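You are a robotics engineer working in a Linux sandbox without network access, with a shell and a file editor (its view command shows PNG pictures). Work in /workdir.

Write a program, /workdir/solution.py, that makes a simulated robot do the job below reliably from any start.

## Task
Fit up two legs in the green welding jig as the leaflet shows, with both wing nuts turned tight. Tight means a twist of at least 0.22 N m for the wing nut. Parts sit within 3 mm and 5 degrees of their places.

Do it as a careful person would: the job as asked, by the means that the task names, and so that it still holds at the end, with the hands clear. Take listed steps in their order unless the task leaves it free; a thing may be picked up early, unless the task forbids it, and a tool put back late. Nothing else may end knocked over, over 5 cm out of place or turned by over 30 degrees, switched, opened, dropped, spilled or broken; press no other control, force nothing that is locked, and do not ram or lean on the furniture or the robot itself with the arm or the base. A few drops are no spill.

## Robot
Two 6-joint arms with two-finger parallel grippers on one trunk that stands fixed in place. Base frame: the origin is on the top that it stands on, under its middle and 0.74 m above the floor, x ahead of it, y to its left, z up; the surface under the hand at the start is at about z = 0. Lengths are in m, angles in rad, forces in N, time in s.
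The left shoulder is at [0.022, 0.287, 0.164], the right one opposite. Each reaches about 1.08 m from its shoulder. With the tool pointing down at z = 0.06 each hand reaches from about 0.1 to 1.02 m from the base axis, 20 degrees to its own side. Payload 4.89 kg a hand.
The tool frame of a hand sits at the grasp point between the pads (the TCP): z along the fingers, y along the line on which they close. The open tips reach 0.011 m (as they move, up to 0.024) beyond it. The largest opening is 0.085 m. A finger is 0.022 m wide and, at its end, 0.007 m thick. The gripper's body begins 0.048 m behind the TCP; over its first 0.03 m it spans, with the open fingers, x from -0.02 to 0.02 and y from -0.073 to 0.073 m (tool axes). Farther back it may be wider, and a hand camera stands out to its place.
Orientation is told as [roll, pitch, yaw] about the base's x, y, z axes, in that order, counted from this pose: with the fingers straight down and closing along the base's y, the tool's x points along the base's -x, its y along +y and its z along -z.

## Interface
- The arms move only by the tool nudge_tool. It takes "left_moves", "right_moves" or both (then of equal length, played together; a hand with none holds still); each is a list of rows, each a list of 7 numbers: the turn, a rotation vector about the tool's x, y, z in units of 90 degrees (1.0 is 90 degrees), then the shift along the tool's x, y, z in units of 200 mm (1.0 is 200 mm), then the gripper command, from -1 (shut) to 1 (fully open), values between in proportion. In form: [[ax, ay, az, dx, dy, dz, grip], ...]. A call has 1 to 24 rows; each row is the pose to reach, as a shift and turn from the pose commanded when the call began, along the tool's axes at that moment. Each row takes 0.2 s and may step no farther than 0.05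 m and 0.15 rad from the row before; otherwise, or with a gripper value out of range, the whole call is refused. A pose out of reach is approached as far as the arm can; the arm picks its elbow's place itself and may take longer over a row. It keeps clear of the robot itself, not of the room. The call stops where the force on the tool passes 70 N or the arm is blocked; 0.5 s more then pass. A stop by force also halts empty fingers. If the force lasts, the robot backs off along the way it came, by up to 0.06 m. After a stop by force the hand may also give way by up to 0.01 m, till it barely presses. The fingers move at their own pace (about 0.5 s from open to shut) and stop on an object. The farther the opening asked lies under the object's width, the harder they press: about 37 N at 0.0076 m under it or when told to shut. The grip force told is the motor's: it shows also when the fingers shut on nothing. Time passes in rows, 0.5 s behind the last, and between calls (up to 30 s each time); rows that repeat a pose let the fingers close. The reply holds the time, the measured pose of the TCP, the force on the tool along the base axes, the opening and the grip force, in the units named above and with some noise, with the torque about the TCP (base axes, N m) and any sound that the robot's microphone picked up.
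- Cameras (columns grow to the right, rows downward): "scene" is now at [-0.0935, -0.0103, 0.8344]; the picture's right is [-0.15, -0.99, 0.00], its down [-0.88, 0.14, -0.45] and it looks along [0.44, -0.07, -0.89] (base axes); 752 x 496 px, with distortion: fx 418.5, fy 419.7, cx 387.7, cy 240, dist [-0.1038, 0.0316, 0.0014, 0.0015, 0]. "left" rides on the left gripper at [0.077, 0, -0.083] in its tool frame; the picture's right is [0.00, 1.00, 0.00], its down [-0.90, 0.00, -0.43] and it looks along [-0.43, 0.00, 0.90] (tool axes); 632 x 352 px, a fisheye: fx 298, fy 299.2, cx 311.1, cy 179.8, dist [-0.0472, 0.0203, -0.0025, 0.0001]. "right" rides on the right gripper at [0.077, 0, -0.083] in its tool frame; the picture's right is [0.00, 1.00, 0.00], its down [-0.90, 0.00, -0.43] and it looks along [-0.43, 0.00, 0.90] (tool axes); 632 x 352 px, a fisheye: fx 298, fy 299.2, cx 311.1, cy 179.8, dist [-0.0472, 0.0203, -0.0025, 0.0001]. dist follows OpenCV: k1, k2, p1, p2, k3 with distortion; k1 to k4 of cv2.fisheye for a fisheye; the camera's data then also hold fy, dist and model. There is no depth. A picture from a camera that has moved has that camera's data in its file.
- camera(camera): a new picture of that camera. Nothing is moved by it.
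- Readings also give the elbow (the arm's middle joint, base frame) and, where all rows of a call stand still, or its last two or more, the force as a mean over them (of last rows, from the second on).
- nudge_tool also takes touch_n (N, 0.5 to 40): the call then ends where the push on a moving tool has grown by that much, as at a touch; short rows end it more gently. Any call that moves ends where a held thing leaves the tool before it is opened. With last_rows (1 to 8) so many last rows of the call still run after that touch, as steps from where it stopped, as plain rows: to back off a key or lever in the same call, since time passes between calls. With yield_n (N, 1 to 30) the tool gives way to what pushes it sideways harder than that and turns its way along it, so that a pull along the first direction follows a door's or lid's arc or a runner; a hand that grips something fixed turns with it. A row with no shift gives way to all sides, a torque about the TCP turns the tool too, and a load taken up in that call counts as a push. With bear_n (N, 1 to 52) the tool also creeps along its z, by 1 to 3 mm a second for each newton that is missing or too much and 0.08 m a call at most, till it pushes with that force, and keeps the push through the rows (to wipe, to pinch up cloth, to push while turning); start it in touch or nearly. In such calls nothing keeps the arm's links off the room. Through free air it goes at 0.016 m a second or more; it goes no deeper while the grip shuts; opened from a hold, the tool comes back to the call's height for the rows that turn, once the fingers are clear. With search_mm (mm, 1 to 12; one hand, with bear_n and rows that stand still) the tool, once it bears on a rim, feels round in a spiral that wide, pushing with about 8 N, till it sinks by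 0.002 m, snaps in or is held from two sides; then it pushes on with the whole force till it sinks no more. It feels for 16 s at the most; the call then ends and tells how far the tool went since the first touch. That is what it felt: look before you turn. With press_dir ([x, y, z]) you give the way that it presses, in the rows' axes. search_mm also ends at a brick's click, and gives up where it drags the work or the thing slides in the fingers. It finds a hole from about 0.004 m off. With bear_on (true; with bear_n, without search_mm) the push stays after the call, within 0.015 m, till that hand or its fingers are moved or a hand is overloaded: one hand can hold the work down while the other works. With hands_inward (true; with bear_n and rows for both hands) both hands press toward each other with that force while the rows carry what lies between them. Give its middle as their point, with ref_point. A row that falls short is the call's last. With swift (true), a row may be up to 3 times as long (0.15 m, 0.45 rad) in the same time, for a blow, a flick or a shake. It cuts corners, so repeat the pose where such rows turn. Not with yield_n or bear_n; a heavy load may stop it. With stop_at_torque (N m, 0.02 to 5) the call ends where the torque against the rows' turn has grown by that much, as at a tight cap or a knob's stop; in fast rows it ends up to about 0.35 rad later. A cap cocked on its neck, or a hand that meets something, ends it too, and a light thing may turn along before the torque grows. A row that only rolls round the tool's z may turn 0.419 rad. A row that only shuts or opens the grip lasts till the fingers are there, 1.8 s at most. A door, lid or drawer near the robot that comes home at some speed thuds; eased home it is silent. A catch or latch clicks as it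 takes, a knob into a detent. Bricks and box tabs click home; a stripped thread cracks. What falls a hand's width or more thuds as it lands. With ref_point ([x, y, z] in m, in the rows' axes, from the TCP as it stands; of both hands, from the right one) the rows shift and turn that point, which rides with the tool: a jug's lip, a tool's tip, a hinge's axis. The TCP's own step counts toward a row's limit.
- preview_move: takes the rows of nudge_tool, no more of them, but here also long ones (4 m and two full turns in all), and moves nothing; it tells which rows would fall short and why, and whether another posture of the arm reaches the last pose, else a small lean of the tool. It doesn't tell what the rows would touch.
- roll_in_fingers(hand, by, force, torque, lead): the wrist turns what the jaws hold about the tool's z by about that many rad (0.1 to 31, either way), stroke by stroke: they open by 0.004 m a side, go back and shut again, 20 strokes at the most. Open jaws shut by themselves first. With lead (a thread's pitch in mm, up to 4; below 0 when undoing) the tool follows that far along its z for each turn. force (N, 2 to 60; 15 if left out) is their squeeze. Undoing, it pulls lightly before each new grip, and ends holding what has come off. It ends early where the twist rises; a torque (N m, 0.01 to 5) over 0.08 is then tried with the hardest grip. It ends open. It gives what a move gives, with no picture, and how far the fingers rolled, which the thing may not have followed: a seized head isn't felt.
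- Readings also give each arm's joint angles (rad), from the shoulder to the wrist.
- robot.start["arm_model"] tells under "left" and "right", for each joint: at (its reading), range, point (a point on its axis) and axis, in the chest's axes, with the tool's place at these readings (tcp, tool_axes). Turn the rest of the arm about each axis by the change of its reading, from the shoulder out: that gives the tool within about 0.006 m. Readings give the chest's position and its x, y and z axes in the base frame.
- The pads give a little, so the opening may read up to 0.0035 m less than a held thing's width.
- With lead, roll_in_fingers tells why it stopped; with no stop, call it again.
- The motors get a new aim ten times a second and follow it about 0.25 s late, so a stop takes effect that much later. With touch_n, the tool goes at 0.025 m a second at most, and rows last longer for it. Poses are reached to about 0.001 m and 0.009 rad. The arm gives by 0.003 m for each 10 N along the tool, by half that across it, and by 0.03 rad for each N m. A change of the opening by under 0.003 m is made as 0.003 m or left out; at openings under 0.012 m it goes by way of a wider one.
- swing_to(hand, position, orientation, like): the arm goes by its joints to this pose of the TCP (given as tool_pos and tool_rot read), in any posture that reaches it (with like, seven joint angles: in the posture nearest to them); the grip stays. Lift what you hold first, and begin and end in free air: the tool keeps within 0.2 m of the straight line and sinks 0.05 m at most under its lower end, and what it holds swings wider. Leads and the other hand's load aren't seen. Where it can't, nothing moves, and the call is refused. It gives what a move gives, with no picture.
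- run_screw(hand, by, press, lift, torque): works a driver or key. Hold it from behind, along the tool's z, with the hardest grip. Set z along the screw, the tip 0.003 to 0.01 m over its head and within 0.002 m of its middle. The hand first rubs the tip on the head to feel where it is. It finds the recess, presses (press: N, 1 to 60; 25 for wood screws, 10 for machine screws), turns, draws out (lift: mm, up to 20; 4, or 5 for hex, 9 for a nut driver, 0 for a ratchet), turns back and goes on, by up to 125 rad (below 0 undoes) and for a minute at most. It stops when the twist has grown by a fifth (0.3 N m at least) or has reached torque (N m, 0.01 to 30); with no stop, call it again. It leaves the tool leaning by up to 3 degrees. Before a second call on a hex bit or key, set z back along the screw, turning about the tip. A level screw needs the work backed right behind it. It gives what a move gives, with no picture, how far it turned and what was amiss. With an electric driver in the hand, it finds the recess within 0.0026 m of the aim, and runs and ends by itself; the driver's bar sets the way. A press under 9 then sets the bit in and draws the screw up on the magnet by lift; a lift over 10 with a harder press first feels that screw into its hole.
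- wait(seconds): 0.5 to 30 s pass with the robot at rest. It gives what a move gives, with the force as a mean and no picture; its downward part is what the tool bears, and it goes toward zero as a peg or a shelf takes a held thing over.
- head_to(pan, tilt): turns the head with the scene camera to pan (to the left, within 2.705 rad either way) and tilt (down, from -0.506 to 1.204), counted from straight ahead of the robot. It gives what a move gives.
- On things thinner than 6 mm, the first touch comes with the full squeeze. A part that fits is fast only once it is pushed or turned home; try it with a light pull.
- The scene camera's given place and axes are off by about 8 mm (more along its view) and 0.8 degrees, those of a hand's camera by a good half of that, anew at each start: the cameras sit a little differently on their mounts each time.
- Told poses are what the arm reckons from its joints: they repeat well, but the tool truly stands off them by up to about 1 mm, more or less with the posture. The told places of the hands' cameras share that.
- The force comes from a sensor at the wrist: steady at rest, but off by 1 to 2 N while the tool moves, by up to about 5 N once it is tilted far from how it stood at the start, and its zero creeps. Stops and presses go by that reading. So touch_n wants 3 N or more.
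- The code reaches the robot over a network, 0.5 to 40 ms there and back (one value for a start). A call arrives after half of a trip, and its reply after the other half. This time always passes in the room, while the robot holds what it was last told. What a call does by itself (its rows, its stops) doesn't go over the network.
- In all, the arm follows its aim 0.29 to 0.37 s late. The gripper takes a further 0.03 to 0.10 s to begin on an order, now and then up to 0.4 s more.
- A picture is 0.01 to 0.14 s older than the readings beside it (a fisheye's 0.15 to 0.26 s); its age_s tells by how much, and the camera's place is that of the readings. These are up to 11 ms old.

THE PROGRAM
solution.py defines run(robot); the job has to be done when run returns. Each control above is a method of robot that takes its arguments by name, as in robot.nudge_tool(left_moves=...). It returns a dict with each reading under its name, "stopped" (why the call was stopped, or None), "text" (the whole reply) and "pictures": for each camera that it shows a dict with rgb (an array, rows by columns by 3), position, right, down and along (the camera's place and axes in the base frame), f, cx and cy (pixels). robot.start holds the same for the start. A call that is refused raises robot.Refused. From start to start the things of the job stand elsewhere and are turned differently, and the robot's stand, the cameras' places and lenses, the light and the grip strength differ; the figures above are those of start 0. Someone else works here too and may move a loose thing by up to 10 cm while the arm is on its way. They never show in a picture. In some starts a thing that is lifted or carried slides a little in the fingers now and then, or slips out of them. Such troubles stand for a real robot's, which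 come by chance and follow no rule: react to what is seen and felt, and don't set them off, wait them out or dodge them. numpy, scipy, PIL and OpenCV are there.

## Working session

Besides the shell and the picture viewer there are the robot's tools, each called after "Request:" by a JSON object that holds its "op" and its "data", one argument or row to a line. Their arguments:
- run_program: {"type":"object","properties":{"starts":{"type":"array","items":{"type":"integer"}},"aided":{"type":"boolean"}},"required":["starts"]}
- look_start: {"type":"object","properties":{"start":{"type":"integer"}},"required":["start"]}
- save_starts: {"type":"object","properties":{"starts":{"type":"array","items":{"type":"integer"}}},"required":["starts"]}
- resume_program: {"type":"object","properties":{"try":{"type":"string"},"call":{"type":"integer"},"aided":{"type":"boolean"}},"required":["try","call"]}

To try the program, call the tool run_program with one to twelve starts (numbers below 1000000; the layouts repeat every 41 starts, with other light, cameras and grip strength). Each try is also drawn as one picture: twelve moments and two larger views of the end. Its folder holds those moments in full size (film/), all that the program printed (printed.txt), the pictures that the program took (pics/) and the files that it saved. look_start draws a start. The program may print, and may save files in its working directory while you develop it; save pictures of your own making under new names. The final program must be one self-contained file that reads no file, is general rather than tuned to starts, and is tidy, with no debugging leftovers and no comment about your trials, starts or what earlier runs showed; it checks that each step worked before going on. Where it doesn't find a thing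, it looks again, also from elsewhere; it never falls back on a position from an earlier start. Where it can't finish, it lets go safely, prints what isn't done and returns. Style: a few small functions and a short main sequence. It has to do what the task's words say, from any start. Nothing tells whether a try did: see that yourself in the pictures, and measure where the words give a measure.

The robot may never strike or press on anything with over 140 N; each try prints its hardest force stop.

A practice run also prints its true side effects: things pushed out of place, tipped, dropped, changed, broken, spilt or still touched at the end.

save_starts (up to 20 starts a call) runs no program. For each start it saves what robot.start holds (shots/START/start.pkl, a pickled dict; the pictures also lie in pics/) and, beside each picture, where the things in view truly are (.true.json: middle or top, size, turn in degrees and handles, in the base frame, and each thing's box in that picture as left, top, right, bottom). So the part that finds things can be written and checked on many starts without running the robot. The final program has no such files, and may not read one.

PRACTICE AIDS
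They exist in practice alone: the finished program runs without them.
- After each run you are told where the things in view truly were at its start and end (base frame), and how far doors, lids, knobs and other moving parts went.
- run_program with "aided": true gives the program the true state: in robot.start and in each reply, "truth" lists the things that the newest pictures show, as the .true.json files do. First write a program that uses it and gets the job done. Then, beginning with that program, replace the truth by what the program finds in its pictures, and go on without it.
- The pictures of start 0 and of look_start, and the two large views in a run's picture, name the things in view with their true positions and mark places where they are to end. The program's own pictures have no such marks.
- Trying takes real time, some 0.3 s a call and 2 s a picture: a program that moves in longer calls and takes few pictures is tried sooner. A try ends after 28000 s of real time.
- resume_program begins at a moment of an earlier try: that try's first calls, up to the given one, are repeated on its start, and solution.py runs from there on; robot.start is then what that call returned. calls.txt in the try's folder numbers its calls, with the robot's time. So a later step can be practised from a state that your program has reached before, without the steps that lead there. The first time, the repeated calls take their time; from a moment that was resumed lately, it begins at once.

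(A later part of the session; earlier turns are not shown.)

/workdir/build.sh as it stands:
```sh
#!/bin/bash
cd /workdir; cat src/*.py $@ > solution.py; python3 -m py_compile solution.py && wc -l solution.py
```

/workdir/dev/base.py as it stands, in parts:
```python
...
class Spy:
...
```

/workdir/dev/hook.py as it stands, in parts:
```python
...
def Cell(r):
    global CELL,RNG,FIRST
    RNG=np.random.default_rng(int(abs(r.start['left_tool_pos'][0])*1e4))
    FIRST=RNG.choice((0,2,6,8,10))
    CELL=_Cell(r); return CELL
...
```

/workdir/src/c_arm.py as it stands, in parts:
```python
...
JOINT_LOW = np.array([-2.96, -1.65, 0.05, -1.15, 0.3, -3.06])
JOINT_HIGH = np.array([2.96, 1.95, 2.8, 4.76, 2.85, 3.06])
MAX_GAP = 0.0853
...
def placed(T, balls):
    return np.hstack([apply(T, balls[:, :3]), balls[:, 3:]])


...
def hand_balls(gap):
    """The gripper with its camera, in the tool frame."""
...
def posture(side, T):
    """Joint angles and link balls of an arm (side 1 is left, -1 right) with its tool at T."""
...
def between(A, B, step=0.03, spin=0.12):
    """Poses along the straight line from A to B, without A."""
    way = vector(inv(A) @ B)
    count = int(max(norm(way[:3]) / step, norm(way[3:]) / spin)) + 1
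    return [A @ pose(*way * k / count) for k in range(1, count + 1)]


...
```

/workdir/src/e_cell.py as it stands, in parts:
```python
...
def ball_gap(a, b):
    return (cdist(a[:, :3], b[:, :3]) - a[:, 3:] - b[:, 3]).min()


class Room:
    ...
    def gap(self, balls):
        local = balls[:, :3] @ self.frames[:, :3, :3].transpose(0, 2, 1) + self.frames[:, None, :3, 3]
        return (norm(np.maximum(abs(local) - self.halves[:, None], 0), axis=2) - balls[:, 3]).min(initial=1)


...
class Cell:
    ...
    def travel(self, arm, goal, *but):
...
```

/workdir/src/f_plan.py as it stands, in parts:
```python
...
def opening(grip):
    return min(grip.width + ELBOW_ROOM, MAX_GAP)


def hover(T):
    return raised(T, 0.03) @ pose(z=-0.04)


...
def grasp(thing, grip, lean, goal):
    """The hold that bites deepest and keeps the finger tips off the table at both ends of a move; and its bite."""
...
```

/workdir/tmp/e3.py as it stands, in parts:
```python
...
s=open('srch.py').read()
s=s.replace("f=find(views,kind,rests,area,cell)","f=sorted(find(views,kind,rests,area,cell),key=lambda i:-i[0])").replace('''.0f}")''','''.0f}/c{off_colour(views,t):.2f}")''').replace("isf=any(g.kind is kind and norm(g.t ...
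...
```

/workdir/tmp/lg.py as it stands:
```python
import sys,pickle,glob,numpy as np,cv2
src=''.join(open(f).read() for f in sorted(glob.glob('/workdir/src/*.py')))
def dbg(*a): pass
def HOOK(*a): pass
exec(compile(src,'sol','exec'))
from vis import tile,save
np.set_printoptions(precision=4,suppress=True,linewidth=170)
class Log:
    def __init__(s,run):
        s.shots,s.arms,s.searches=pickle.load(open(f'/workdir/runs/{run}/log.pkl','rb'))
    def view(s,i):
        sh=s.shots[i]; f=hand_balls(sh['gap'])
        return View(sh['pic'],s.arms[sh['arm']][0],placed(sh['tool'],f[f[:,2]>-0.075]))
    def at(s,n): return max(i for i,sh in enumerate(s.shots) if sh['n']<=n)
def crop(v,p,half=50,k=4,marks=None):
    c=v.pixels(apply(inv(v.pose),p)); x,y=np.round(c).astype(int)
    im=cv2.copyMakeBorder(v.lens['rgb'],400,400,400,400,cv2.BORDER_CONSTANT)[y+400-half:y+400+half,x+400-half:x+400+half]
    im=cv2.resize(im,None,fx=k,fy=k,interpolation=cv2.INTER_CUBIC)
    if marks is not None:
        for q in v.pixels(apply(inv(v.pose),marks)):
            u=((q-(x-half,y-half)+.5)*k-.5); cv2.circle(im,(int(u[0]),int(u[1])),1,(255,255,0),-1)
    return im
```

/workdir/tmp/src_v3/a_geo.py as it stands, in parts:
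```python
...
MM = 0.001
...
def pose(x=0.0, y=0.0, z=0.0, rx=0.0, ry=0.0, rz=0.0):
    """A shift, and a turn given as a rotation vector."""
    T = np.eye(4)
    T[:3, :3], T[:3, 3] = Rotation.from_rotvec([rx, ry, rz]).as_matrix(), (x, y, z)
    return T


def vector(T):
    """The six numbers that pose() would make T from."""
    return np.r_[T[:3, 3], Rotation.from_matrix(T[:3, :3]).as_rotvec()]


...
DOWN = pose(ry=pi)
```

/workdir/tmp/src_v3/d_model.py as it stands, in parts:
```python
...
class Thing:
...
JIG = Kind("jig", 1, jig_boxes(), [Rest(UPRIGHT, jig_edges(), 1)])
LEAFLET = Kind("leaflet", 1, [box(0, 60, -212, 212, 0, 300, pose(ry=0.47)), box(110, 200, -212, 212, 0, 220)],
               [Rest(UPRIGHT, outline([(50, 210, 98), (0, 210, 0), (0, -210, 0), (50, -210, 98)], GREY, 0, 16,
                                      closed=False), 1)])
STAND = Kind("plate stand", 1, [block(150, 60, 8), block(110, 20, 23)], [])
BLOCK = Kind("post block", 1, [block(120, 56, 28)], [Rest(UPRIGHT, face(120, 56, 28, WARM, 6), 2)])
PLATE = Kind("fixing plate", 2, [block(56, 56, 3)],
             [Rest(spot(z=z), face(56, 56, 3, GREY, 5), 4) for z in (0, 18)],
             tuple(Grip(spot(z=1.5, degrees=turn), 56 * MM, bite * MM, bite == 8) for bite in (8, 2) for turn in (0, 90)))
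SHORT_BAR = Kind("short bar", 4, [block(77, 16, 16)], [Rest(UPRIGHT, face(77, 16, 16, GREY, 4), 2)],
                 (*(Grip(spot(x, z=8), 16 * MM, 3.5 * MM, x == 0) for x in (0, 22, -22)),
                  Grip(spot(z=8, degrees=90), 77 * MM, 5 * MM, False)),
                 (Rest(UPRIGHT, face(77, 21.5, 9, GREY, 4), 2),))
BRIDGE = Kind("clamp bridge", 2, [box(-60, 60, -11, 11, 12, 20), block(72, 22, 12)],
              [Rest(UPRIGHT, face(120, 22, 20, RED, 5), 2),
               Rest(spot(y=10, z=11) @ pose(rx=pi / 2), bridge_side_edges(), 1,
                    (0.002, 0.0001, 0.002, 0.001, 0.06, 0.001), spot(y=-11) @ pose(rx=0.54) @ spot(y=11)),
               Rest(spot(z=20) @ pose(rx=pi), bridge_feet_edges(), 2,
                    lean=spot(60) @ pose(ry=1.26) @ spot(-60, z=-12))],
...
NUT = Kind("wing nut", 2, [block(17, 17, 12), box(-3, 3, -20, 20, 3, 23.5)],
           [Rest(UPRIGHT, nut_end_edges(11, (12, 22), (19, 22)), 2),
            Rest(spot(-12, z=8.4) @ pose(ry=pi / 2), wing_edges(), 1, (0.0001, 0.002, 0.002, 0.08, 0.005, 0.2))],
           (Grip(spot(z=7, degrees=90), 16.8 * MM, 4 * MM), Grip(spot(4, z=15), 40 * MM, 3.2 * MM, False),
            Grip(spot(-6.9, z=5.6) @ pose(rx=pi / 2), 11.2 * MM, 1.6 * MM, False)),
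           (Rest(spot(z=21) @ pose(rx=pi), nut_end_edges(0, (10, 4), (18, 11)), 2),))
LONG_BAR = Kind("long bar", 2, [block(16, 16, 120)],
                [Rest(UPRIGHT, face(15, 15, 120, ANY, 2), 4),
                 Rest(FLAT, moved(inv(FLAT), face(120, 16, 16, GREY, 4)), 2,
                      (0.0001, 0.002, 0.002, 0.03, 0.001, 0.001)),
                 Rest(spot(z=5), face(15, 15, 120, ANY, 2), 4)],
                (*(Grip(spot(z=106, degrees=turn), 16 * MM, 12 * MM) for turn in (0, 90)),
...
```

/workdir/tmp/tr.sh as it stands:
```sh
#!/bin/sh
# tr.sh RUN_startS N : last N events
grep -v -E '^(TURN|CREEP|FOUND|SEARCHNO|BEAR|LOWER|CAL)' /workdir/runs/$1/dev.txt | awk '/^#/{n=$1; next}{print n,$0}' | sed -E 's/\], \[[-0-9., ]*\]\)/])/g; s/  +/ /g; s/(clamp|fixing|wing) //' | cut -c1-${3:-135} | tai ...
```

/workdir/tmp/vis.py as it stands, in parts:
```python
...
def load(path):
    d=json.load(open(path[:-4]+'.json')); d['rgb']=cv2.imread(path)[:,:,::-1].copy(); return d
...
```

```bash
cd /workdir/tmp; cat > ins.py <<'EOF'
import sys,glob,re
for f in sorted(glob.glob('/workdir/runs/0*/dev.txt')):
    r=f.split('/')[3]
    if not any(r.startswith(a) for a in sys.argv[1:]): continue
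    kind=None; ev=[]
    def flush():
        if ev and (sum(e.startswith('F') for e in ev)>(kind=='wing nut') or any('TROU' in e for e in ev)): print(r[1:3]+r[9:],kind.split()[0],*ev)
    for l in open(f):
        if l.startswith('MOVE'): flush(); ev=[]; kind=' '.join(l.split()[1:3])
        m=re.match(r'(LOWER|BEAR|FEEL) \[([^]]*)\]',l)
        if m and m[1]!='BEAR': v=m[2].split(); ev.append(f"{m[1][0]}({v[0]},{v[1]},{v[2]})"+('s' if 'sank' in l else 'x' if m[1]=='FEEL' else ''))
        if l.startswith('TRUTH') and ev: ev.append('=>'+re.sub(' +',' ',l[12:].strip())[:28]); flush(); ev=[]
        if l.startswith('TROUBLE') and ev: ev.append('TROU '+l[8+len(kind):].strip()[:25]); flush(); ev=[]
EOF
python3 ins.py 018 019 020 023 024; grep -n "" ../runs/024_start32/dev.txt | sed -n '/#592 /,/#612 /p' | grep -v FOUND | cut -d: -f2- | sed -E 's/stopped in row/@/; s/the force on the tool//' | cut -c1-260
```

```text
183 fixing L(1.2,0.2,-31.4) F(1.4,1.6,1.4)x L(1.,0.4,1.4) =>[1.2 1.4 0.5] 90.0 0 [0.024,
190 wing L(0.2,0.8,-0.7) F(0.4,1.,-0.4)s TROU it is not where it was
1910 short L(0.4,0.4,-1.9) F(1.6,-0.6,1.2)s =>[-0.3 2.2 0. ] -1.0 90 [0.02
1910 clamp L(-1.1,0.2,-1.8) F(-2.3,1.5,-1.3)s =>[-0.3 2.6 0.3] 45.0 0 [0.028
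1911 wing L(-0.,0.7,0.8) F(-0.,1.1,1.1)s TROU it is not where it was
198 wing L(-0.1,0.1,1.7) F(-0.1,1.3,6.)s TROU the nut did not get tight
2010 short L(1.1,0.,-1.9) F(1.3,-0.4,1.2)s =>[-0.4 1.2 0. ] -1.0 90 [0.02
2010 short L(0.6,-0.5,-1.8) F(-0.2,-0.7,0.4)x L(0.7,-0.5,0.3) =>[1.1 0.6 0. ] -90.0 90 [0.02
2010 clamp L(-0.9,0.1,-15.2) F(-2.1,1.5,1.1)s =>[-0.3 2.5 0.3] 44.0 0 [0.028
2011 long L(-0.1,0.2,-2.5) F(-3.,0.7,-1.3)x L(0.,0.,-1.5) =>[-1. -0.6 0. ] -90.0 0 [0.02
208 clamp L(0.5,0.4,-20.6) F(2.9,0.6,-4.8)s =>[ 0.7 -1.3 0.3] -45.0 0 [0.0
208 wing L(0.2,0.7,1.6) F(0.7,0.6,3.)x L(-0.,0.5,2.6) F(-0.,0.8,2.7)s =>[-0.3 -1.3 0.3] 120.0 0 [0.0
208 long L(0.5,0.2,-29.9) F(-2.2,0.3,-2.4)s =>[-0.2 -1.4 0. ] 90.0 0 [0.02
2314 fixing L(0.4,0.2,-4.) F(-0.8,-0.6,-3.6)s =>[-0.4 0.3 0.5] 0.0 0 [0.024,
2314 fixing L(0.5,0.,-4.1) F(1.4,-0.7,-3.9)s =>[-1.5 0.3 0.5] 90.0 0 [0.024
2319 short L(-0.4,-0.,-2.1) F(-1.4,-0.6,-1.7)s =>[-1.7 -0.3 0. ] -90.0 90 [0.
2321 short L(0.5,0.4,-1.8) F(-0.4,-0.6,-1.4)s =>[-0.8 -1.1 0. ] 90.0 90 [0.0
2321 long L(-0.1,-0.4,-5.5) F(-2.7,1.,0.6)s =>[-1. -0.7 -0. ] 180.0 0 [0.0
2322 short L(-0.7,0.1,-5.7) F(1.5,-0.5,0.8)s =>[-1.6 -1.2 0. ] 89.0 90 [0.0
2324 clamp L(0.9,0.7,-14.7) F(2.,1.7,-0.2)x L(0.6,0.9,-14.9) F(2.2,1.3,0.4)s =>[0.1 2.5 0.3] -45.0 0 [0.028
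2428 fixing L(-0.1,0.4,-3.8) F(1.3,0.7,-3.9)s =>[1.3 1.4 0.5] 89.0 0 [0.024,
2430 long L(-0.8,-0.3,-30.1) F(1.4,-0.9,-6.)s =>[ 1. -6. 4.] 90.0 9 [0.028, 
2431 short L(-0.4,-0.4,-3.4) F(0.8,-0.8,-2.8)x L(-0.1,0.2,-3.3) F(0.3,0.3,-2.2)x TROU it did not go home
2432 long L(-0.1,-0.1,-17.8) F(0.,2.,-16.6)x L(-0.5,0.2,-18.1) F(-2.,-4.,-16.4)x TROU it did not go home
2432 long L(0.6,-0.4,-2.) F(0.3,-2.8,-1.3)x L(0.3,-0.6,-1.4) =>[0.3 1.6 0. ] 0.0 0 [0.024, 
2437 clamp L(-0.2,0.2,-15.9) F(-0.4,2.3,-0.)s =>[-1.2 -2.5 0.3] 135.0 0 [0.0
#592 t1261.0 nudge r 2  [0.3287, -0.3862, 0.1237] [0.002, -0.002, 1.174] F [-0.5, -0.4, 0.8] T [0.05, -0.06, -0.02] gap 0.016 33.5
#593 t1262.9 nudge r 6  [0.3283, -0.3858, 0.1932] [0.002, -0.002, 1.174] F [-0.2, 0.0, -2.3] T [-0.01, -0.03, -0.02] gap 0.016 33.6
#594 t1266.8 nudge r 16  [0.3795, -0.0611, 0.1858] [-0.002, -0.004, 1.571] F [-0.2, -0.1, -1.7] T [0.0, -0.02, 0.02] gap 0.016 33.6
#595 t1268.3 nudge r 4 {'touch_n': 8} [0.3798, -0.0613, 0.1672] [-0.002, -0.004, 1.569] F [-0.1, -0.2, -1.6] T [0.02, -0.01, -0.02] gap 0.016 34.2
#596 t1270.3 nudge r 14 {'touch_n': 8} [0.3799, -0.0615, 0.1605] [-0.002, -0.004, 1.569] F [0.1, -0.5, -1.4] T [0.08, 0.01, -0.03] gap 0.016 33.9 @ 7 (right hand):  changed by as much as was asked; the commanded pose now lies on the row's line, as far along as
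LOWER [ -0.1  -0.1 -17.8   2.   -2.    1. ] [ 0.1 -0.5 -1.4]
#597 t1272.6 nudge r 8 {'bear_n': 8, 'yield_n': 3} [0.3803, -0.0612, 0.1605] [0.0, -0.002, 1.571] F [-1.6, -1.9, 7.6] T [0.03, 0.14, -0.02] gap 0.016 34.2
BEAR [ -0.4  -0.5 -17.8  -0.    0.   -1. ] [-1.6 -1.9  7.6]
#598 t1289.4 nudge r 3 {'bear_n': 8, 'search_mm': 3} [0.3778, -0.0616, 0.1593] [-0.007, 0.003, 1.557] F [1.5, -1.2, 6.9] T [-0.18, -0.13, 0.04] gap 0.016 33.6 the right tool went since the first touch: [-0.0023, -0.0005, -0.001]
FEEL [  0.    2.  -16.6   7.    5.1  13. ] [ 1.5 -1.2  6.9] 
#599 t1290.9 nudge r 4  [0.3789, -0.062, 0.1832] [0.007, -0.007, 1.579] F [-0.7, -0.2, -2.2] T [0.03, -0.01, 0.0] gap 0.016 33.1
#600 t1292.4 nudge r 4 {'touch_n': 8} [0.3788, -0.0613, 0.1666] [0.005, -0.007, 1.58] F [0.1, -0.2, -1.9] T [0.03, 0.02, -0.02] gap 0.016 34.2
#601 t1294.3 nudge r 14 {'touch_n': 8} [0.3796, -0.0611, 0.1608] [0.0, 0.001, 1.571] F [-0.4, -0.1, -1.8] T [0.05, -0.06, 0.0] gap 0.016 33.8 @ 7 (right hand):  changed by as much as was asked; the commanded pose now lies on the row's line, as far along as the
LOWER [ -0.5   0.2 -18.1  -0.    3.   -1. ] [-0.4 -0.1 -1.8]
#602 t1296.6 nudge r 8 {'bear_n': 8, 'yield_n': 3} [0.38, -0.0608, 0.1608] [0.002, 0.001, 1.571] F [-1.5, -1.0, 5.3] T [-0.03, 0.05, -0.02] gap 0.016 34.2
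BEAR [ -0.8  -0.2 -18.1  -2.    3.   -1. ] [-1.5 -1.   5.3]
#603 t1313.5 nudge r 3 {'bear_n': 8, 'search_mm': 5} [0.3838, -0.0596, 0.1591] [0.008, -0.009, 1.567] F [-5.2, 2.6, 6.9] T [0.26, 0.21, 0.08] gap 0.016 33.3 the right tool went since the first touch: [0.0037, 0.0013, -0.0017]
FEEL [ -2.   -4.  -16.4  -8.   -7.    2.9] [-5.2  2.6  6.9] 
#604 t1314.9 nudge r 4  [0.3805, -0.0623, 0.1823] [-0.003, 0.007, 1.564] F [0.0, -0.4, -2.5] T [0.05, 0.0, -0.02] gap 0.016 33.6
TROUBLE long bar it did not go home
#605 t1318.6 nudge r 15  [0.328, -0.3862, 0.1938] [-0.009, 0.002, 1.175] F [0.2, -0.6, -1.6] T [0.06, 0.02, 0.0] gap 0.016 34.3
#606 t1319.7 nudge r 2  [0.3289, -0.3864, 0.1537] [-0.002, -0.003, 1.174] F [-0.5, -1.0, -2.0] T [-0.05, 0.05, -0.01] gap 0.016 33.7
#607 t1321.3 nudge r 5 {'touch_n': 6} [0.3293, -0.3866, 0.1411] [-0.003, -0.007, 1.175] F [-0.2, -0.4, -2.0] T [0.02, -0.02, 0.0] gap 0.016 34.0 @ 5 (right hand):  changed by as much as was asked; the commanded pose now lies on the row's line, as far along as 
SET [  0.1  -1.  -17.4   3.   -5.   -3.8]
#608 t1323.0 nudge r 2  [0.3293, -0.3866, 0.1411] [-0.003, -0.007, 1.175] F [-0.3, -0.3, 0.6] T [0.05, -0.03, -0.01] gap 0.0276 0.1
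#609 t1325.3 nudge r 8  [0.3288, -0.3864, 0.2109] [-0.005, -0.007, 1.175] F [0.0, -0.8, -0.4] T [0.11, 0.02, -0.02] gap 0.0276 0.0
MOVE long bar right 0 0.09 [ 0.3284 -0.3862  0.005 ] None [ 0. -0. -1.]
#610 t1327.1 nudge r 4  [0.3943, -0.359, 0.2346] [0.002, 0.005, 1.166] F [-0.3, -0.6, 0.3] T [0.1, -0.04, -0.03] gap 0.0276 0.2
#611 t1328.2 wait r 0 {'seconds': 0.5} [0.3941, -0.3592, 0.2346] [0.0, 0.004, 1.166] F [-0.3, -0.8, 0.3] T [0.12, -0.05, -0.04] gap 0.0276 0.1
#612 camera {'camera': 'right'}
```

```bash
cd /workdir/tmp; ./tr.sh 024_start37 24 170;  grep -n "" ../runs/024_start37/dev.txt | sed -n '/#48[0-9] /,$p' | grep "#.*nudge" | cut -d: -f2- | sed -E 's/stopped in row/@/; s/the force on the tool//; s/T \[[^]]*\] //' | cut -c1-170
```

```text
#325 TRUTH placed [-1.2 -2.5 0.3] 135.0 0 [0.028, 0.048]
#325 MOVE nut right 1 1.46 [ 0.0916 -0.121 0.0084] [ 0.42 -0.468 0.0084] [ 0. -0. -1.]
#331 MEASURE nut 0.95 0.98 [ 0. 0.4 -0.6 33.7 -0.6 38.1]
#340 SET [-0.2 0. -0. -1.6 0.1 1.9]
#342 MOVE nut right 1 1.02 [ 0.42 -0.468 0.0084] [ 0.42 -0.48 0. ] [ 0. 0.82 -0.57]
#349 MEASURE nut 0.8 0.81 [ -0. 0.8 0.3 -31.3 -4.5 -182.5]
#358 SET [-0.2 -0.4 0.1 1. 2.1 3.8]
#360 MOVE nut right 0 0.13 [ 0.42 -0.48 0. ] None [ 0. -0. -1.]
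#367 MEASURE nut 0.9 0.98 [ -1.1 -0.3 0. -0. 0. -37.6]
#376 FEEL [ 0.4 1.5 -0. 5. -7. 6. ] [-0.4 0.9 -0.3] ): it sank and bears again, or is held from two sides; the com
#447 MEASURE nut 0.72 0.85 [ -0. 0. 0.6 -4.3 4. 514.4]
#447 TRUTH placed [-0. -1.5 0.3] 157.0 0 [0.048, 0.072]
#447 DRAG right [ 0.1705 -0.3526 0.01 ] [0. 0.1] [-0. -0.7513 -0.66 ]
#468 SEARCH [ 0.1713 -0.2533 0.01 ] [([0.172, -0.361, 0.008], -166.0, 90, [-0.004, 0.021]), ([0.243, 0.027, 0.06], 157.0, 0, [0.048, 0.072])]
#468 DRAG right [ 0.1718 -0.3568 0.01 ] [0. 0.1] [-0. -0.7513 -0.66 ]
#490 SEARCH [ 0.1718 -0.2565 0.01 ] [([0.172, -0.362, 0.008], -166.0, 90, [-0.004, 0.021]), ([0.243, 0.027, 0.06], 157.0, 0, [0.048, 0.072])]
#490 DRAG right [ 0.1721 -0.3581 0.0099] [0. 0.1] [-0. -0.7513 -0.66 ]
#511 SEARCH [ 0.1725 -0.2575 0.0099] [([0.173, -0.364, 0.008], -167.0, 90, [-0.004, 0.021]), ([0.243, 0.027, 0.06], 157.0, 0, [0.048, 0.072])]
#511 TROUBLE nut no way to take it was found
#511 TROUBLE nut no way to take it was found
#511 TROUBLE nut no way to take it was found
#511 TROUBLE nut no way to take it was found
#511 TROUBLE nut no way to take it was found
#511 TROUBLE nut no way to take it was found
#480 t974.5 nudge r 12  [0.1773, -0.2054, 0.1902] [0.001, 0.004, 2.845] F [0.1, 0.1, -0.4] gap 0.0 27.6
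#483 t980.4 nudge r 21  [0.1494, -0.2194, 0.1897] [-0.005, 0.0, 0.339] F [0.0, 0.3, -0.8] gap 0.0 27.7
#484 t985.2 nudge r 21  [0.1245, -0.2356, 0.19] [0.002, 0.001, -2.189] F [0.0, 0.2, -0.6] gap 0.0 28.4
#487 t991.6 nudge r 24  [0.1899, -0.2809, 0.1895] [0.0, 0.002, -0.145] F [-0.6, 0.4, -0.5] gap 0.0 28.0
#488 t992.5 nudge r 1  [0.1899, -0.2809, 0.1896] [0.0, 0.002, -0.147] F [-0.4, 0.6, -0.7] gap 0.0 27.4
#491 t1005.4 nudge r 20  [0.1721, -0.3167, 0.0899] [-0.002, 0.852, 1.569] F [-0.3, 1.8, 1.0] gap 0.0 28.0
#492 t1008.2 nudge r 11 {'touch_n': 6} [0.1723, -0.346, 0.0486] [-0.002, 0.85, 1.569] F [-0.8, 1.4, 0.9] gap 0.0 28.2
#493 t1010.7 nudge r 13 {'touch_n': 4} [0.1723, -0.3459, 0.0339] [-0.002, 0.85, 1.569] F [-0.9, 1.6, 0.9] gap 0.0 28.2 @ 10 (right hand):  changed by as much as was asked
#494 t1015.3 nudge r 11 {'touch_n': 15} [0.1725, -0.2459, 0.033] [-0.002, 0.85, 1.569] F [-0.6, 1.1, 0.4] gap 0.0 27.9
#495 t1017.5 nudge r 8  [0.1722, -0.2161, 0.0893] [-0.002, 0.848, 1.569] F [-0.7, 1.6, 0.1] gap 0.0 27.9
#496 t1022.1 nudge r 20  [0.2209, -0.2755, 0.1899] [0.0, 0.0, 1.171] F [-0.6, 0.0, -0.6] gap 0.0 28.0
#499 t1025.2 nudge r 7  [0.2406, -0.2742, 0.1893] [0.004, 0.001, 1.641] F [-0.9, 0.0, -0.4] gap 0.0 28.7
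#502 t1029.3 nudge r 12  [0.1944, -0.2362, 0.1902] [0.004, -0.004, 2.892] F [0.2, 0.0, -0.5] gap 0.0 28.2
#505 t1032.1 nudge r 6  [0.1528, -0.2158, 0.1903] [-0.002, 0.005, -2.916] F [0.3, 0.0, -0.4] gap 0.0 28.1
#508 t1038.0 nudge r 21  [0.2331, -0.2605, 0.1904] [0.003, 0.002, 0.822] F [-0.8, 0.2, -0.4] gap 0.0 28.0
#509 t1039.0 nudge r 2  [0.236, -0.2626, 0.1902] [0.003, 0.002, 0.702] F [-0.3, 0.5, -1.0] gap 0.0 28.1
```

View /workdir/runs/024_start37/film.png

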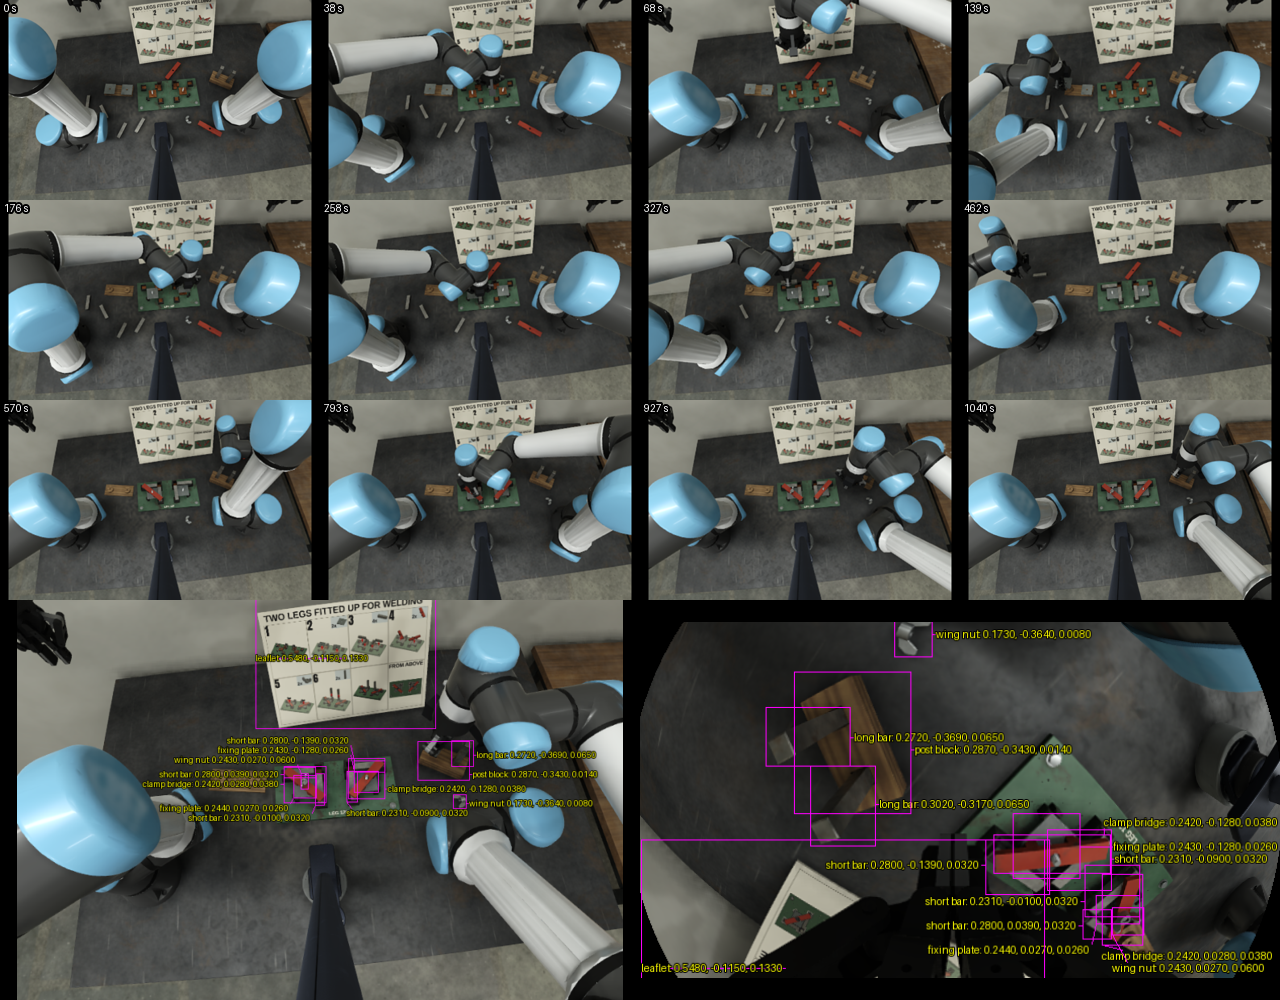

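```bash
cd /workdir/tmp; cat > st.py <<'EOF'
from lg import *
K={k.name:k for k in(JIG,PLATE,SHORT_BAR,BRIDGE,NUT,LONG_BAR,BLOCK,STAND,LEAFLET)}
def state(run,i=-1):
    d=pickle.load(open('../shots/0/start.pkl','rb'))
    class R: start=d
    c=Cell(R); n,S=pickle.load(open(f'../runs/{run}/states.pkl','rb'))[i]
    for name,r,T,lost,fit in S:
        k=K[name]; t=Thing(k,k.rests[r] if k.rests else None,T,lost); (c.fitted if fit else c.things).append(t)
        if k is JIG:
            for a in c.arms: a.jig=T
    return c
EOF
cat > t.py <<'EOF'
from st import *
c=state('024_start37'); t=[t for t in c.things if t.kind is NUT][0]; print(t.pose.round(3))
t.pose=pose(-.002,.007)@t.pose
room=c.room(t); res=[]
def parts(arm,T,gap):
    j,links=posture(arm.side,T); hand=hand_balls(round(gap,3)); hand=placed(T,hand+np.outer(np.clip(-hand[:,2]*.06,.0015,.006),(0,0,0,1)))
    mv=np.vstack([hand,links[7:]+(0,0,0,.012)]); b=mv[mv[:,3]>.015]
    return np.array([min((j-JOINT_LOW).min(),(JOINT_HIGH-j).min())/10,room.gap(mv),(b[:,2]-b[:,3]).min(),ball_gap(mv,arm.fixtures),ball_gap(np.vstack([hand,links[-2:]]),links[:15])])
for arm in c.arms:
  for gi in (1,2):
    g=NUT.grips[gi]
    for skew,side,tilt,flip in itertools.product((0,.15,-.15,.3,-.3),np.arange(-.4,.41,.1),range(-60,61,5),(0,pi)):
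        lean=pose(rz=skew)@pose(rx=side)@pose(ry=np.radians(tilt))@DOWN@pose(rz=flip)
        hold,b=grasp(t,g,lean,t.pose); T=t.pose@hold
        p=np.minimum(parts(arm,T,opening(g)),parts(arm,hover(T),opening(g)))
        res.append((p.min(),arm.name,gi,skew,round(side,1),tilt,round(flip),round(b*1000,1),(p*1000).round(),T[:3,2].round(2)))
for sk in (0,.15,.3):
  for gi in (1,2):
    for r in sorted([r for r in res if abs(r[3])==sk and r[2]==gi and r[7]>.8],key=lambda r:-r[0])[:3]: print(*r[1:])
EOF
python3 t.py
```

```text
[[-0.137 -0.964 -0.229  0.176]
 [-0.032 -0.227  0.973 -0.374]
 [-0.99   0.141  0.     0.008]
 [ 0.     0.     0.     1.   ]]
right 1 0 -0.0 60 0 3.2 [13. 12.  3. 53.  0.] [ 0.2  -0.84 -0.5 ]
right 1 0 -0.0 55 0 3.1 [ 9. 20. 14. 72. -1.] [ 0.19 -0.8  -0.57]
right 1 0 -0.0 50 0 2.9 [ 5. 29. 24. 93. -1.] [ 0.18 -0.75 -0.64]
right 2 0 -0.4 30 0 1.6 [ 15.   2.  29. 171.  -2.] [-0.41 -0.44 -0.8 ]
right 2 0 -0.4 15 3 1.6 [  1.  -4.  34. 172.   4.] [-0.17 -0.43 -0.89]
right 2 0 -0.4 35 0 1.6 [ 19.  -5.  26. 171.   8.] [-0.49 -0.44 -0.75]
right 1 -0.15 -0.0 60 0 3.2 [18.  6.  3. 67.  3.] [ 0.07 -0.86 -0.5 ]
right 1 -0.15 -0.0 55 0 3.1 [14. 15. 14. 84.  2.] [ 0.07 -0.82 -0.57]
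right 1 -0.15 -0.0 50 0 2.9 [  9.  25.  24. 103.   1.] [ 0.06 -0.76 -0.64]
right 2 0.15 -0.4 35 0 1.6 [ 17.   9.  26. 173.   8.] [-0.41 -0.51 -0.75]
right 2 0.15 -0.3 35 0 1.6 [ 16.   3.  31. 171.   3.] [-0.44 -0.44 -0.78]
right 2 0.15 -0.4 40 0 1.6 [ 22.   2.  23. 173.  19.] [-0.49 -0.52 -0.71]
right 1 -0.3 -0.0 55 0 3.1 [ 18.  15.  14. 103.   4.] [-0.06 -0.82 -0.57]
right 1 -0.3 -0.0 50 0 2.9 [ 13.  25.  24. 119.   4.] [-0.05 -0.76 -0.64]
right 1 -0.3 -0.0 60 0 3.2 [22.  6.  3. 88.  5.] [-0.06 -0.86 -0.5 ]
right 2 0.3 -0.4 40 0 1.6 [ 20.  10.  23. 177.  17.] [-0.4  -0.58 -0.71]
right 2 0.3 -0.4 45 0 1.6 [ 25.   5.  20. 176.  27.] [-0.47 -0.6  -0.65]
right 2 0.3 -0.4 35 0 1.6 [ 16.  15.  26. 177.   5.] [-0.33 -0.57 -0.75]
```

```bash
cd /workdir; cat > dev/e6.py <<'EOF'
def HOOK(*a): pass
def run(robot):
    robot=Spy(robot); c=Cell(robot)
    K={k.name:k for k in(JIG,PLATE,SHORT_BAR,BRIDGE,NUT,LONG_BAR,BLOCK,STAND,LEAFLET)}
    for name,r,T,lost,fit in pickle.load(open('/workdir/runs/024_start37/states.pkl','rb'))[-1][1]:
        k=K[name]; t=Thing(k,k.rests[r] if k.rests else None,T,lost); (c.fitted if fit else c.things).append(t)
    arm=c.arms[1]; t=[t for t in c.things if t.kind is NUT][0]; t.pose=pose(-.002,.007)@t.pose
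    c.arms[0].away=False
    def selfgap(T):
        j,links=posture(arm.side,T); hand=hand_balls(round(arm.opening,3)); hand=placed(T,hand+np.outer(np.clip(-hand[:,2]*.06,.0015,.006),(0,0,0,1)))
        a=np.vstack([hand,links[-2:]]); d=cdist(a[:,:3],links[:15,:3])-a[:,3:]-links[:15,3]
        return round(d.min()*1000),tuple(int(i) for i in np.unravel_index(d.argmin(),d.shape)),round(min((j-JOINT_LOW).min(),(JOINT_HIGH-j).min()),2)
    for gi,side,tilt in ((1,0,55),(1,0,45),(2,-.29,30)):
        g=NUT.grips[gi]; lean=pose(rx=side)@pose(ry=np.radians(tilt))@DOWN
        hold,b=grasp(t,g,lean,t.pose); T=t.pose@hold; arm.opening=opening(g)
        c.travel(arm,pose(0.01,0.04)@hover(T))
        for name,G in (('grasp',T),('hover',hover(T))):
          for d in (0,5,10,15,20,30):
            G2=pose(-.85*d*MM,-.5*d*MM)@G
            rows=[[*(s[3:]/(pi/2)),*(s[:3]/.2),float(2*arm.opening/MAX_GAP-1)] for s in (vector(inv(arm.aim)@S) for S in between(arm.aim,G2))]
            print(gi,tilt,name,d,selfgap(G2),robot.preview_move(right_moves=rows)['text'][:130].replace('\n',' '))
EOF
./build.sh dev/base.py dev/e6.py
```

```text
1214 solution.py
```

Request:
{"op": "resume_program", "data": {
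  "try": "024_start37",
  "call": 447,
  "aided": true
}}

```text
start 37: the program ran to its end; ended at 904 s after 39 calls; force stops 0; side effects: none; picture: runs/025_start37/film.png
truly, at the start (base frame, m): fixing plate middle [0.294, 0.246, 0.02], turned -99.0 degrees; short bar middle [0.233, 0.363, 0.008], turned -94.0 degrees; short bar middle [0.176, 0.277, 0.008], turned -64.0 degrees; long bar middle [0.302, -0.317, 0.065], turned -120.0 degrees; clamp bridge middle [0.039, -0.23, 0.01], turned 54.0 degrees; fixing plate middle [0.28, 0.157, 0.02], turned -99.0 degrees; short bar middle [0.074, 0.187, 0.008], turned -120.0 degrees; short bar middle [0.09, 0.1, 0.008], turned -124.0 degrees; long bar middle [0.272, -0.369, 0.065], turned -120.0 degrees; clamp bridge middle [0.368, -0.092, 0.01], turned 139.0 degrees; wing nut middle [0.171, -0.357, 0.009], turned -166.0 degrees; wing nut middle [0.094, -0.133, 0.009], turned 13.0 degrees; leaflet middle [0.548, -0.115, 0.133], turned -86.0 degrees; post block middle [0.287, -0.343, 0.014], turned -120.0 degrees; plate stand middle [0.287, 0.202, 0.012], turned -99.0 degrees
truly, at the end (base frame, m): fixing plate middle [0.244, 0.027, 0.026], turned 180.0 degrees; short bar middle [0.28, 0.039, 0.032], turned -180.0 degrees; short bar middle [0.231, -0.09, 0.032], turned 90.0 degrees; long bar middle [0.302, -0.317, 0.065], turned -120.0 degrees; clamp bridge middle [0.242, -0.128, 0.038], turned 135.0 degrees; fixing plate middle [0.243, -0.128, 0.026], turned 180.0 degrees; short bar middle [0.231, -0.01, 0.032], turned -90.0 degrees; short bar middle [0.28, -0.139, 0.032], turned 0.0 degrees; long bar middle [0.272, -0.369, 0.065], turned -120.0 degrees; clamp bridge middle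 [0.242, 0.028, 0.038], turned 45.0 degrees; wing nut middle [0.171, -0.357, 0.009], turned -166.0 degrees; wing nut middle [0.243, 0.027, 0.06], turned 157.0 degrees; post block middle [0.287, -0.343, 0.014], turned -120.0 degrees; leaflet middle [0.548, -0.115, 0.133], turned -86.0 degrees
15 (-17, (5, 0), np.float64(-0.02)) right hand would fall short: row 3, 4 (row 3: the arm would meet the robot's body; short by 0.018 m and 0.0 rad; no clear posture 
1 45 grasp 20 (-21, (5, 0), np.float64(-0.03)) right hand would fall short: row 3, 4 (row 3: the arm would meet the robot's body; short by 0.023 m and 0.0 rad; no clear posture 
1 45 grasp 30 (-31, (5, 0), np.float64(-0.04)) right hand would fall short: row 2, 3, 4 (row 2: the arm would meet the robot's body; short by 0.004 m and 0.0 rad; no clear postu
1 45 hover 0 (13, (5, 1), np.float64(0.17)) every row is in reach
1 45 hover 5 (8, (5, 1), np.float64(0.16)) every row is in reach
1 45 hover 10 (4, (5, 1), np.float64(0.16)) right hand would fall short: row 2 (row 2: the arm would meet the robot's body; short by 0.008 m and 0.0 rad; no clear posture rea
1 45 hover 15 (-1, (5, 1), np.float64(0.15)) right hand would fall short: row 2 (row 2: the arm would meet the robot's body; short by 0.012 m and 0.0 rad; no clear posture rea
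1 45 hover 20 (-5, (5, 1), np.float64(0.14)) right hand would fall short: row 2 (row 2: the arm would meet the robot's body; short by 0.018 m and 0.0 rad; no clear posture rea
1 45 hover 30 (-14, (5, 1), np.float64(0.13)) right hand would fall short: row 2, 3 (row 2: the arm would meet the robot's body; short by 0.005 m and 0.0 rad; no clear posture 
2 30 grasp 0 (-10, (42, 4), np.float64(0.13)) every row is in reach
2 30 grasp 5 (-15, (42, 4), np.float64(0.12)) every row is in reach
2 30 grasp 10 (-20, (42, 4), np.float64(0.1)) every row is in reach
2 30 grasp 15 (-26, (42, 4), np.float64(0.09)) right hand would fall short: row 4 (row 4: the arm would meet the robot's body; short by 0.008 m and 0.0 rad; no clear posture rea
2 30 grasp 20 (-31, (42, 4), np.float64(0.08)) right hand would fall short: row 4 (row 4: the arm would meet the robot's body; short by 0.015 m and 0.0 rad; no clear posture rea
2 30 grasp 30 (-42, (42, 4), np.float64(0.06)) right hand would fall short: row 4 (row 4: the arm would meet the robot's body; short by 0.028 m and 0.0 rad; no clear posture rea
2 30 hover 0 (22, (42, 5), np.float64(0.29)) every row is in reach
2 30 hover 5 (17, (42, 5), np.float64(0.28)) every row is in reach
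2 30 hover 10 (13, (42, 5), np.float64(0.27)) every row is in reach
2 30 hover 15 (8, (42, 5), np.float64(0.26)) every row is in reach
2 30 hover 20 (3, (42, 5), np.float64(0.25)) every row is in reach
2 30 hover 30 (-5, (42, 4), np.float64(0.23)) every row is in reach
```

```bash
cd /workdir; head -16 runs/025_start37/printed.txt | sed 's/np.float64//; s/right hand would fall short//; s/the arm would meet the//' | cut -c1-130
```

```text
1 55 grasp 0 (-1, (5, 0), (0.09)) : row 3 (row 3:  robot's body; short by 0.019 m and 0.0 rad; no clear posture rea
1 55 grasp 5 (-5, (5, 0), (0.08)) : row 3, 4 (row 3:  robot's body; short by 0.006 m and 0.0 rad; no clear posture 
1 55 grasp 10 (-10, (5, 0), (0.07)) : row 3, 4 (row 3:  robot's body; short by 0.01 m and 0.0 rad; no clear posture r
1 55 grasp 15 (-15, (5, 0), (0.07)) : row 3, 4 (row 3:  robot's body; short by 0.015 m and 0.0 rad; no clear posture 
1 55 grasp 20 (-20, (5, 0), (0.06)) : row 3, 4 (row 3:  robot's body; short by 0.02 m and 0.0 rad; no clear posture r
1 55 grasp 30 (-30, (5, 0), (0.04)) : row 3, 4 (row 3:  robot's body; short by 0.027 m and 0.0 rad; no clear posture 
1 55 hover 0 (18, (5, 1), (0.24)) every row is in reach
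1 55 hover 5 (14, (5, 1), (0.23)) every row is in reach
1 55 hover 10 (9, (5, 1), (0.23)) : row 2 (row 2:  robot's body; short by 0.005 m and 0.0 rad; no clear posture rea
1 55 hover 15 (5, (2, 1), (0.22)) : row 2 (row 2:  robot's body; short by 0.01 m and 0.0 rad; no clear posture reac
1 55 hover 20 (0, (2, 1), (0.21)) : row 2 (row 2:  robot's body; short by 0.014 m and 0.0 rad; no clear posture rea
1 55 hover 30 (-9, (2, 1), (0.2)) : row 3 (row 3:  robot's body; short by 0.023 m and 0.0 rad; no clear posture rea
1 45 grasp 0 (-3, (15, 0), (0.0)) : row 3 (row 3:  robot's body; short by 0.024 m and 0.0 rad; no clear posture rea
1 45 grasp 5 (-8, (15, 0), (-0.01)) : row 3, 4 (row 3:  robot's body; short by 0.009 m and 0.0 rad; no clear posture 
1 45 grasp 10 (-12, (5, 0), (-0.01)) : row 3, 4 (row 3:  robot's body; short by 0.015 m and 0.0 rad; no clear posture 
1 45 grasp 15 (-17, (5, 0), (-0.02)) : row 3, 4 (row 3:  robot's body; short by 0.018 m and 0.0 rad; no clear posture 
```

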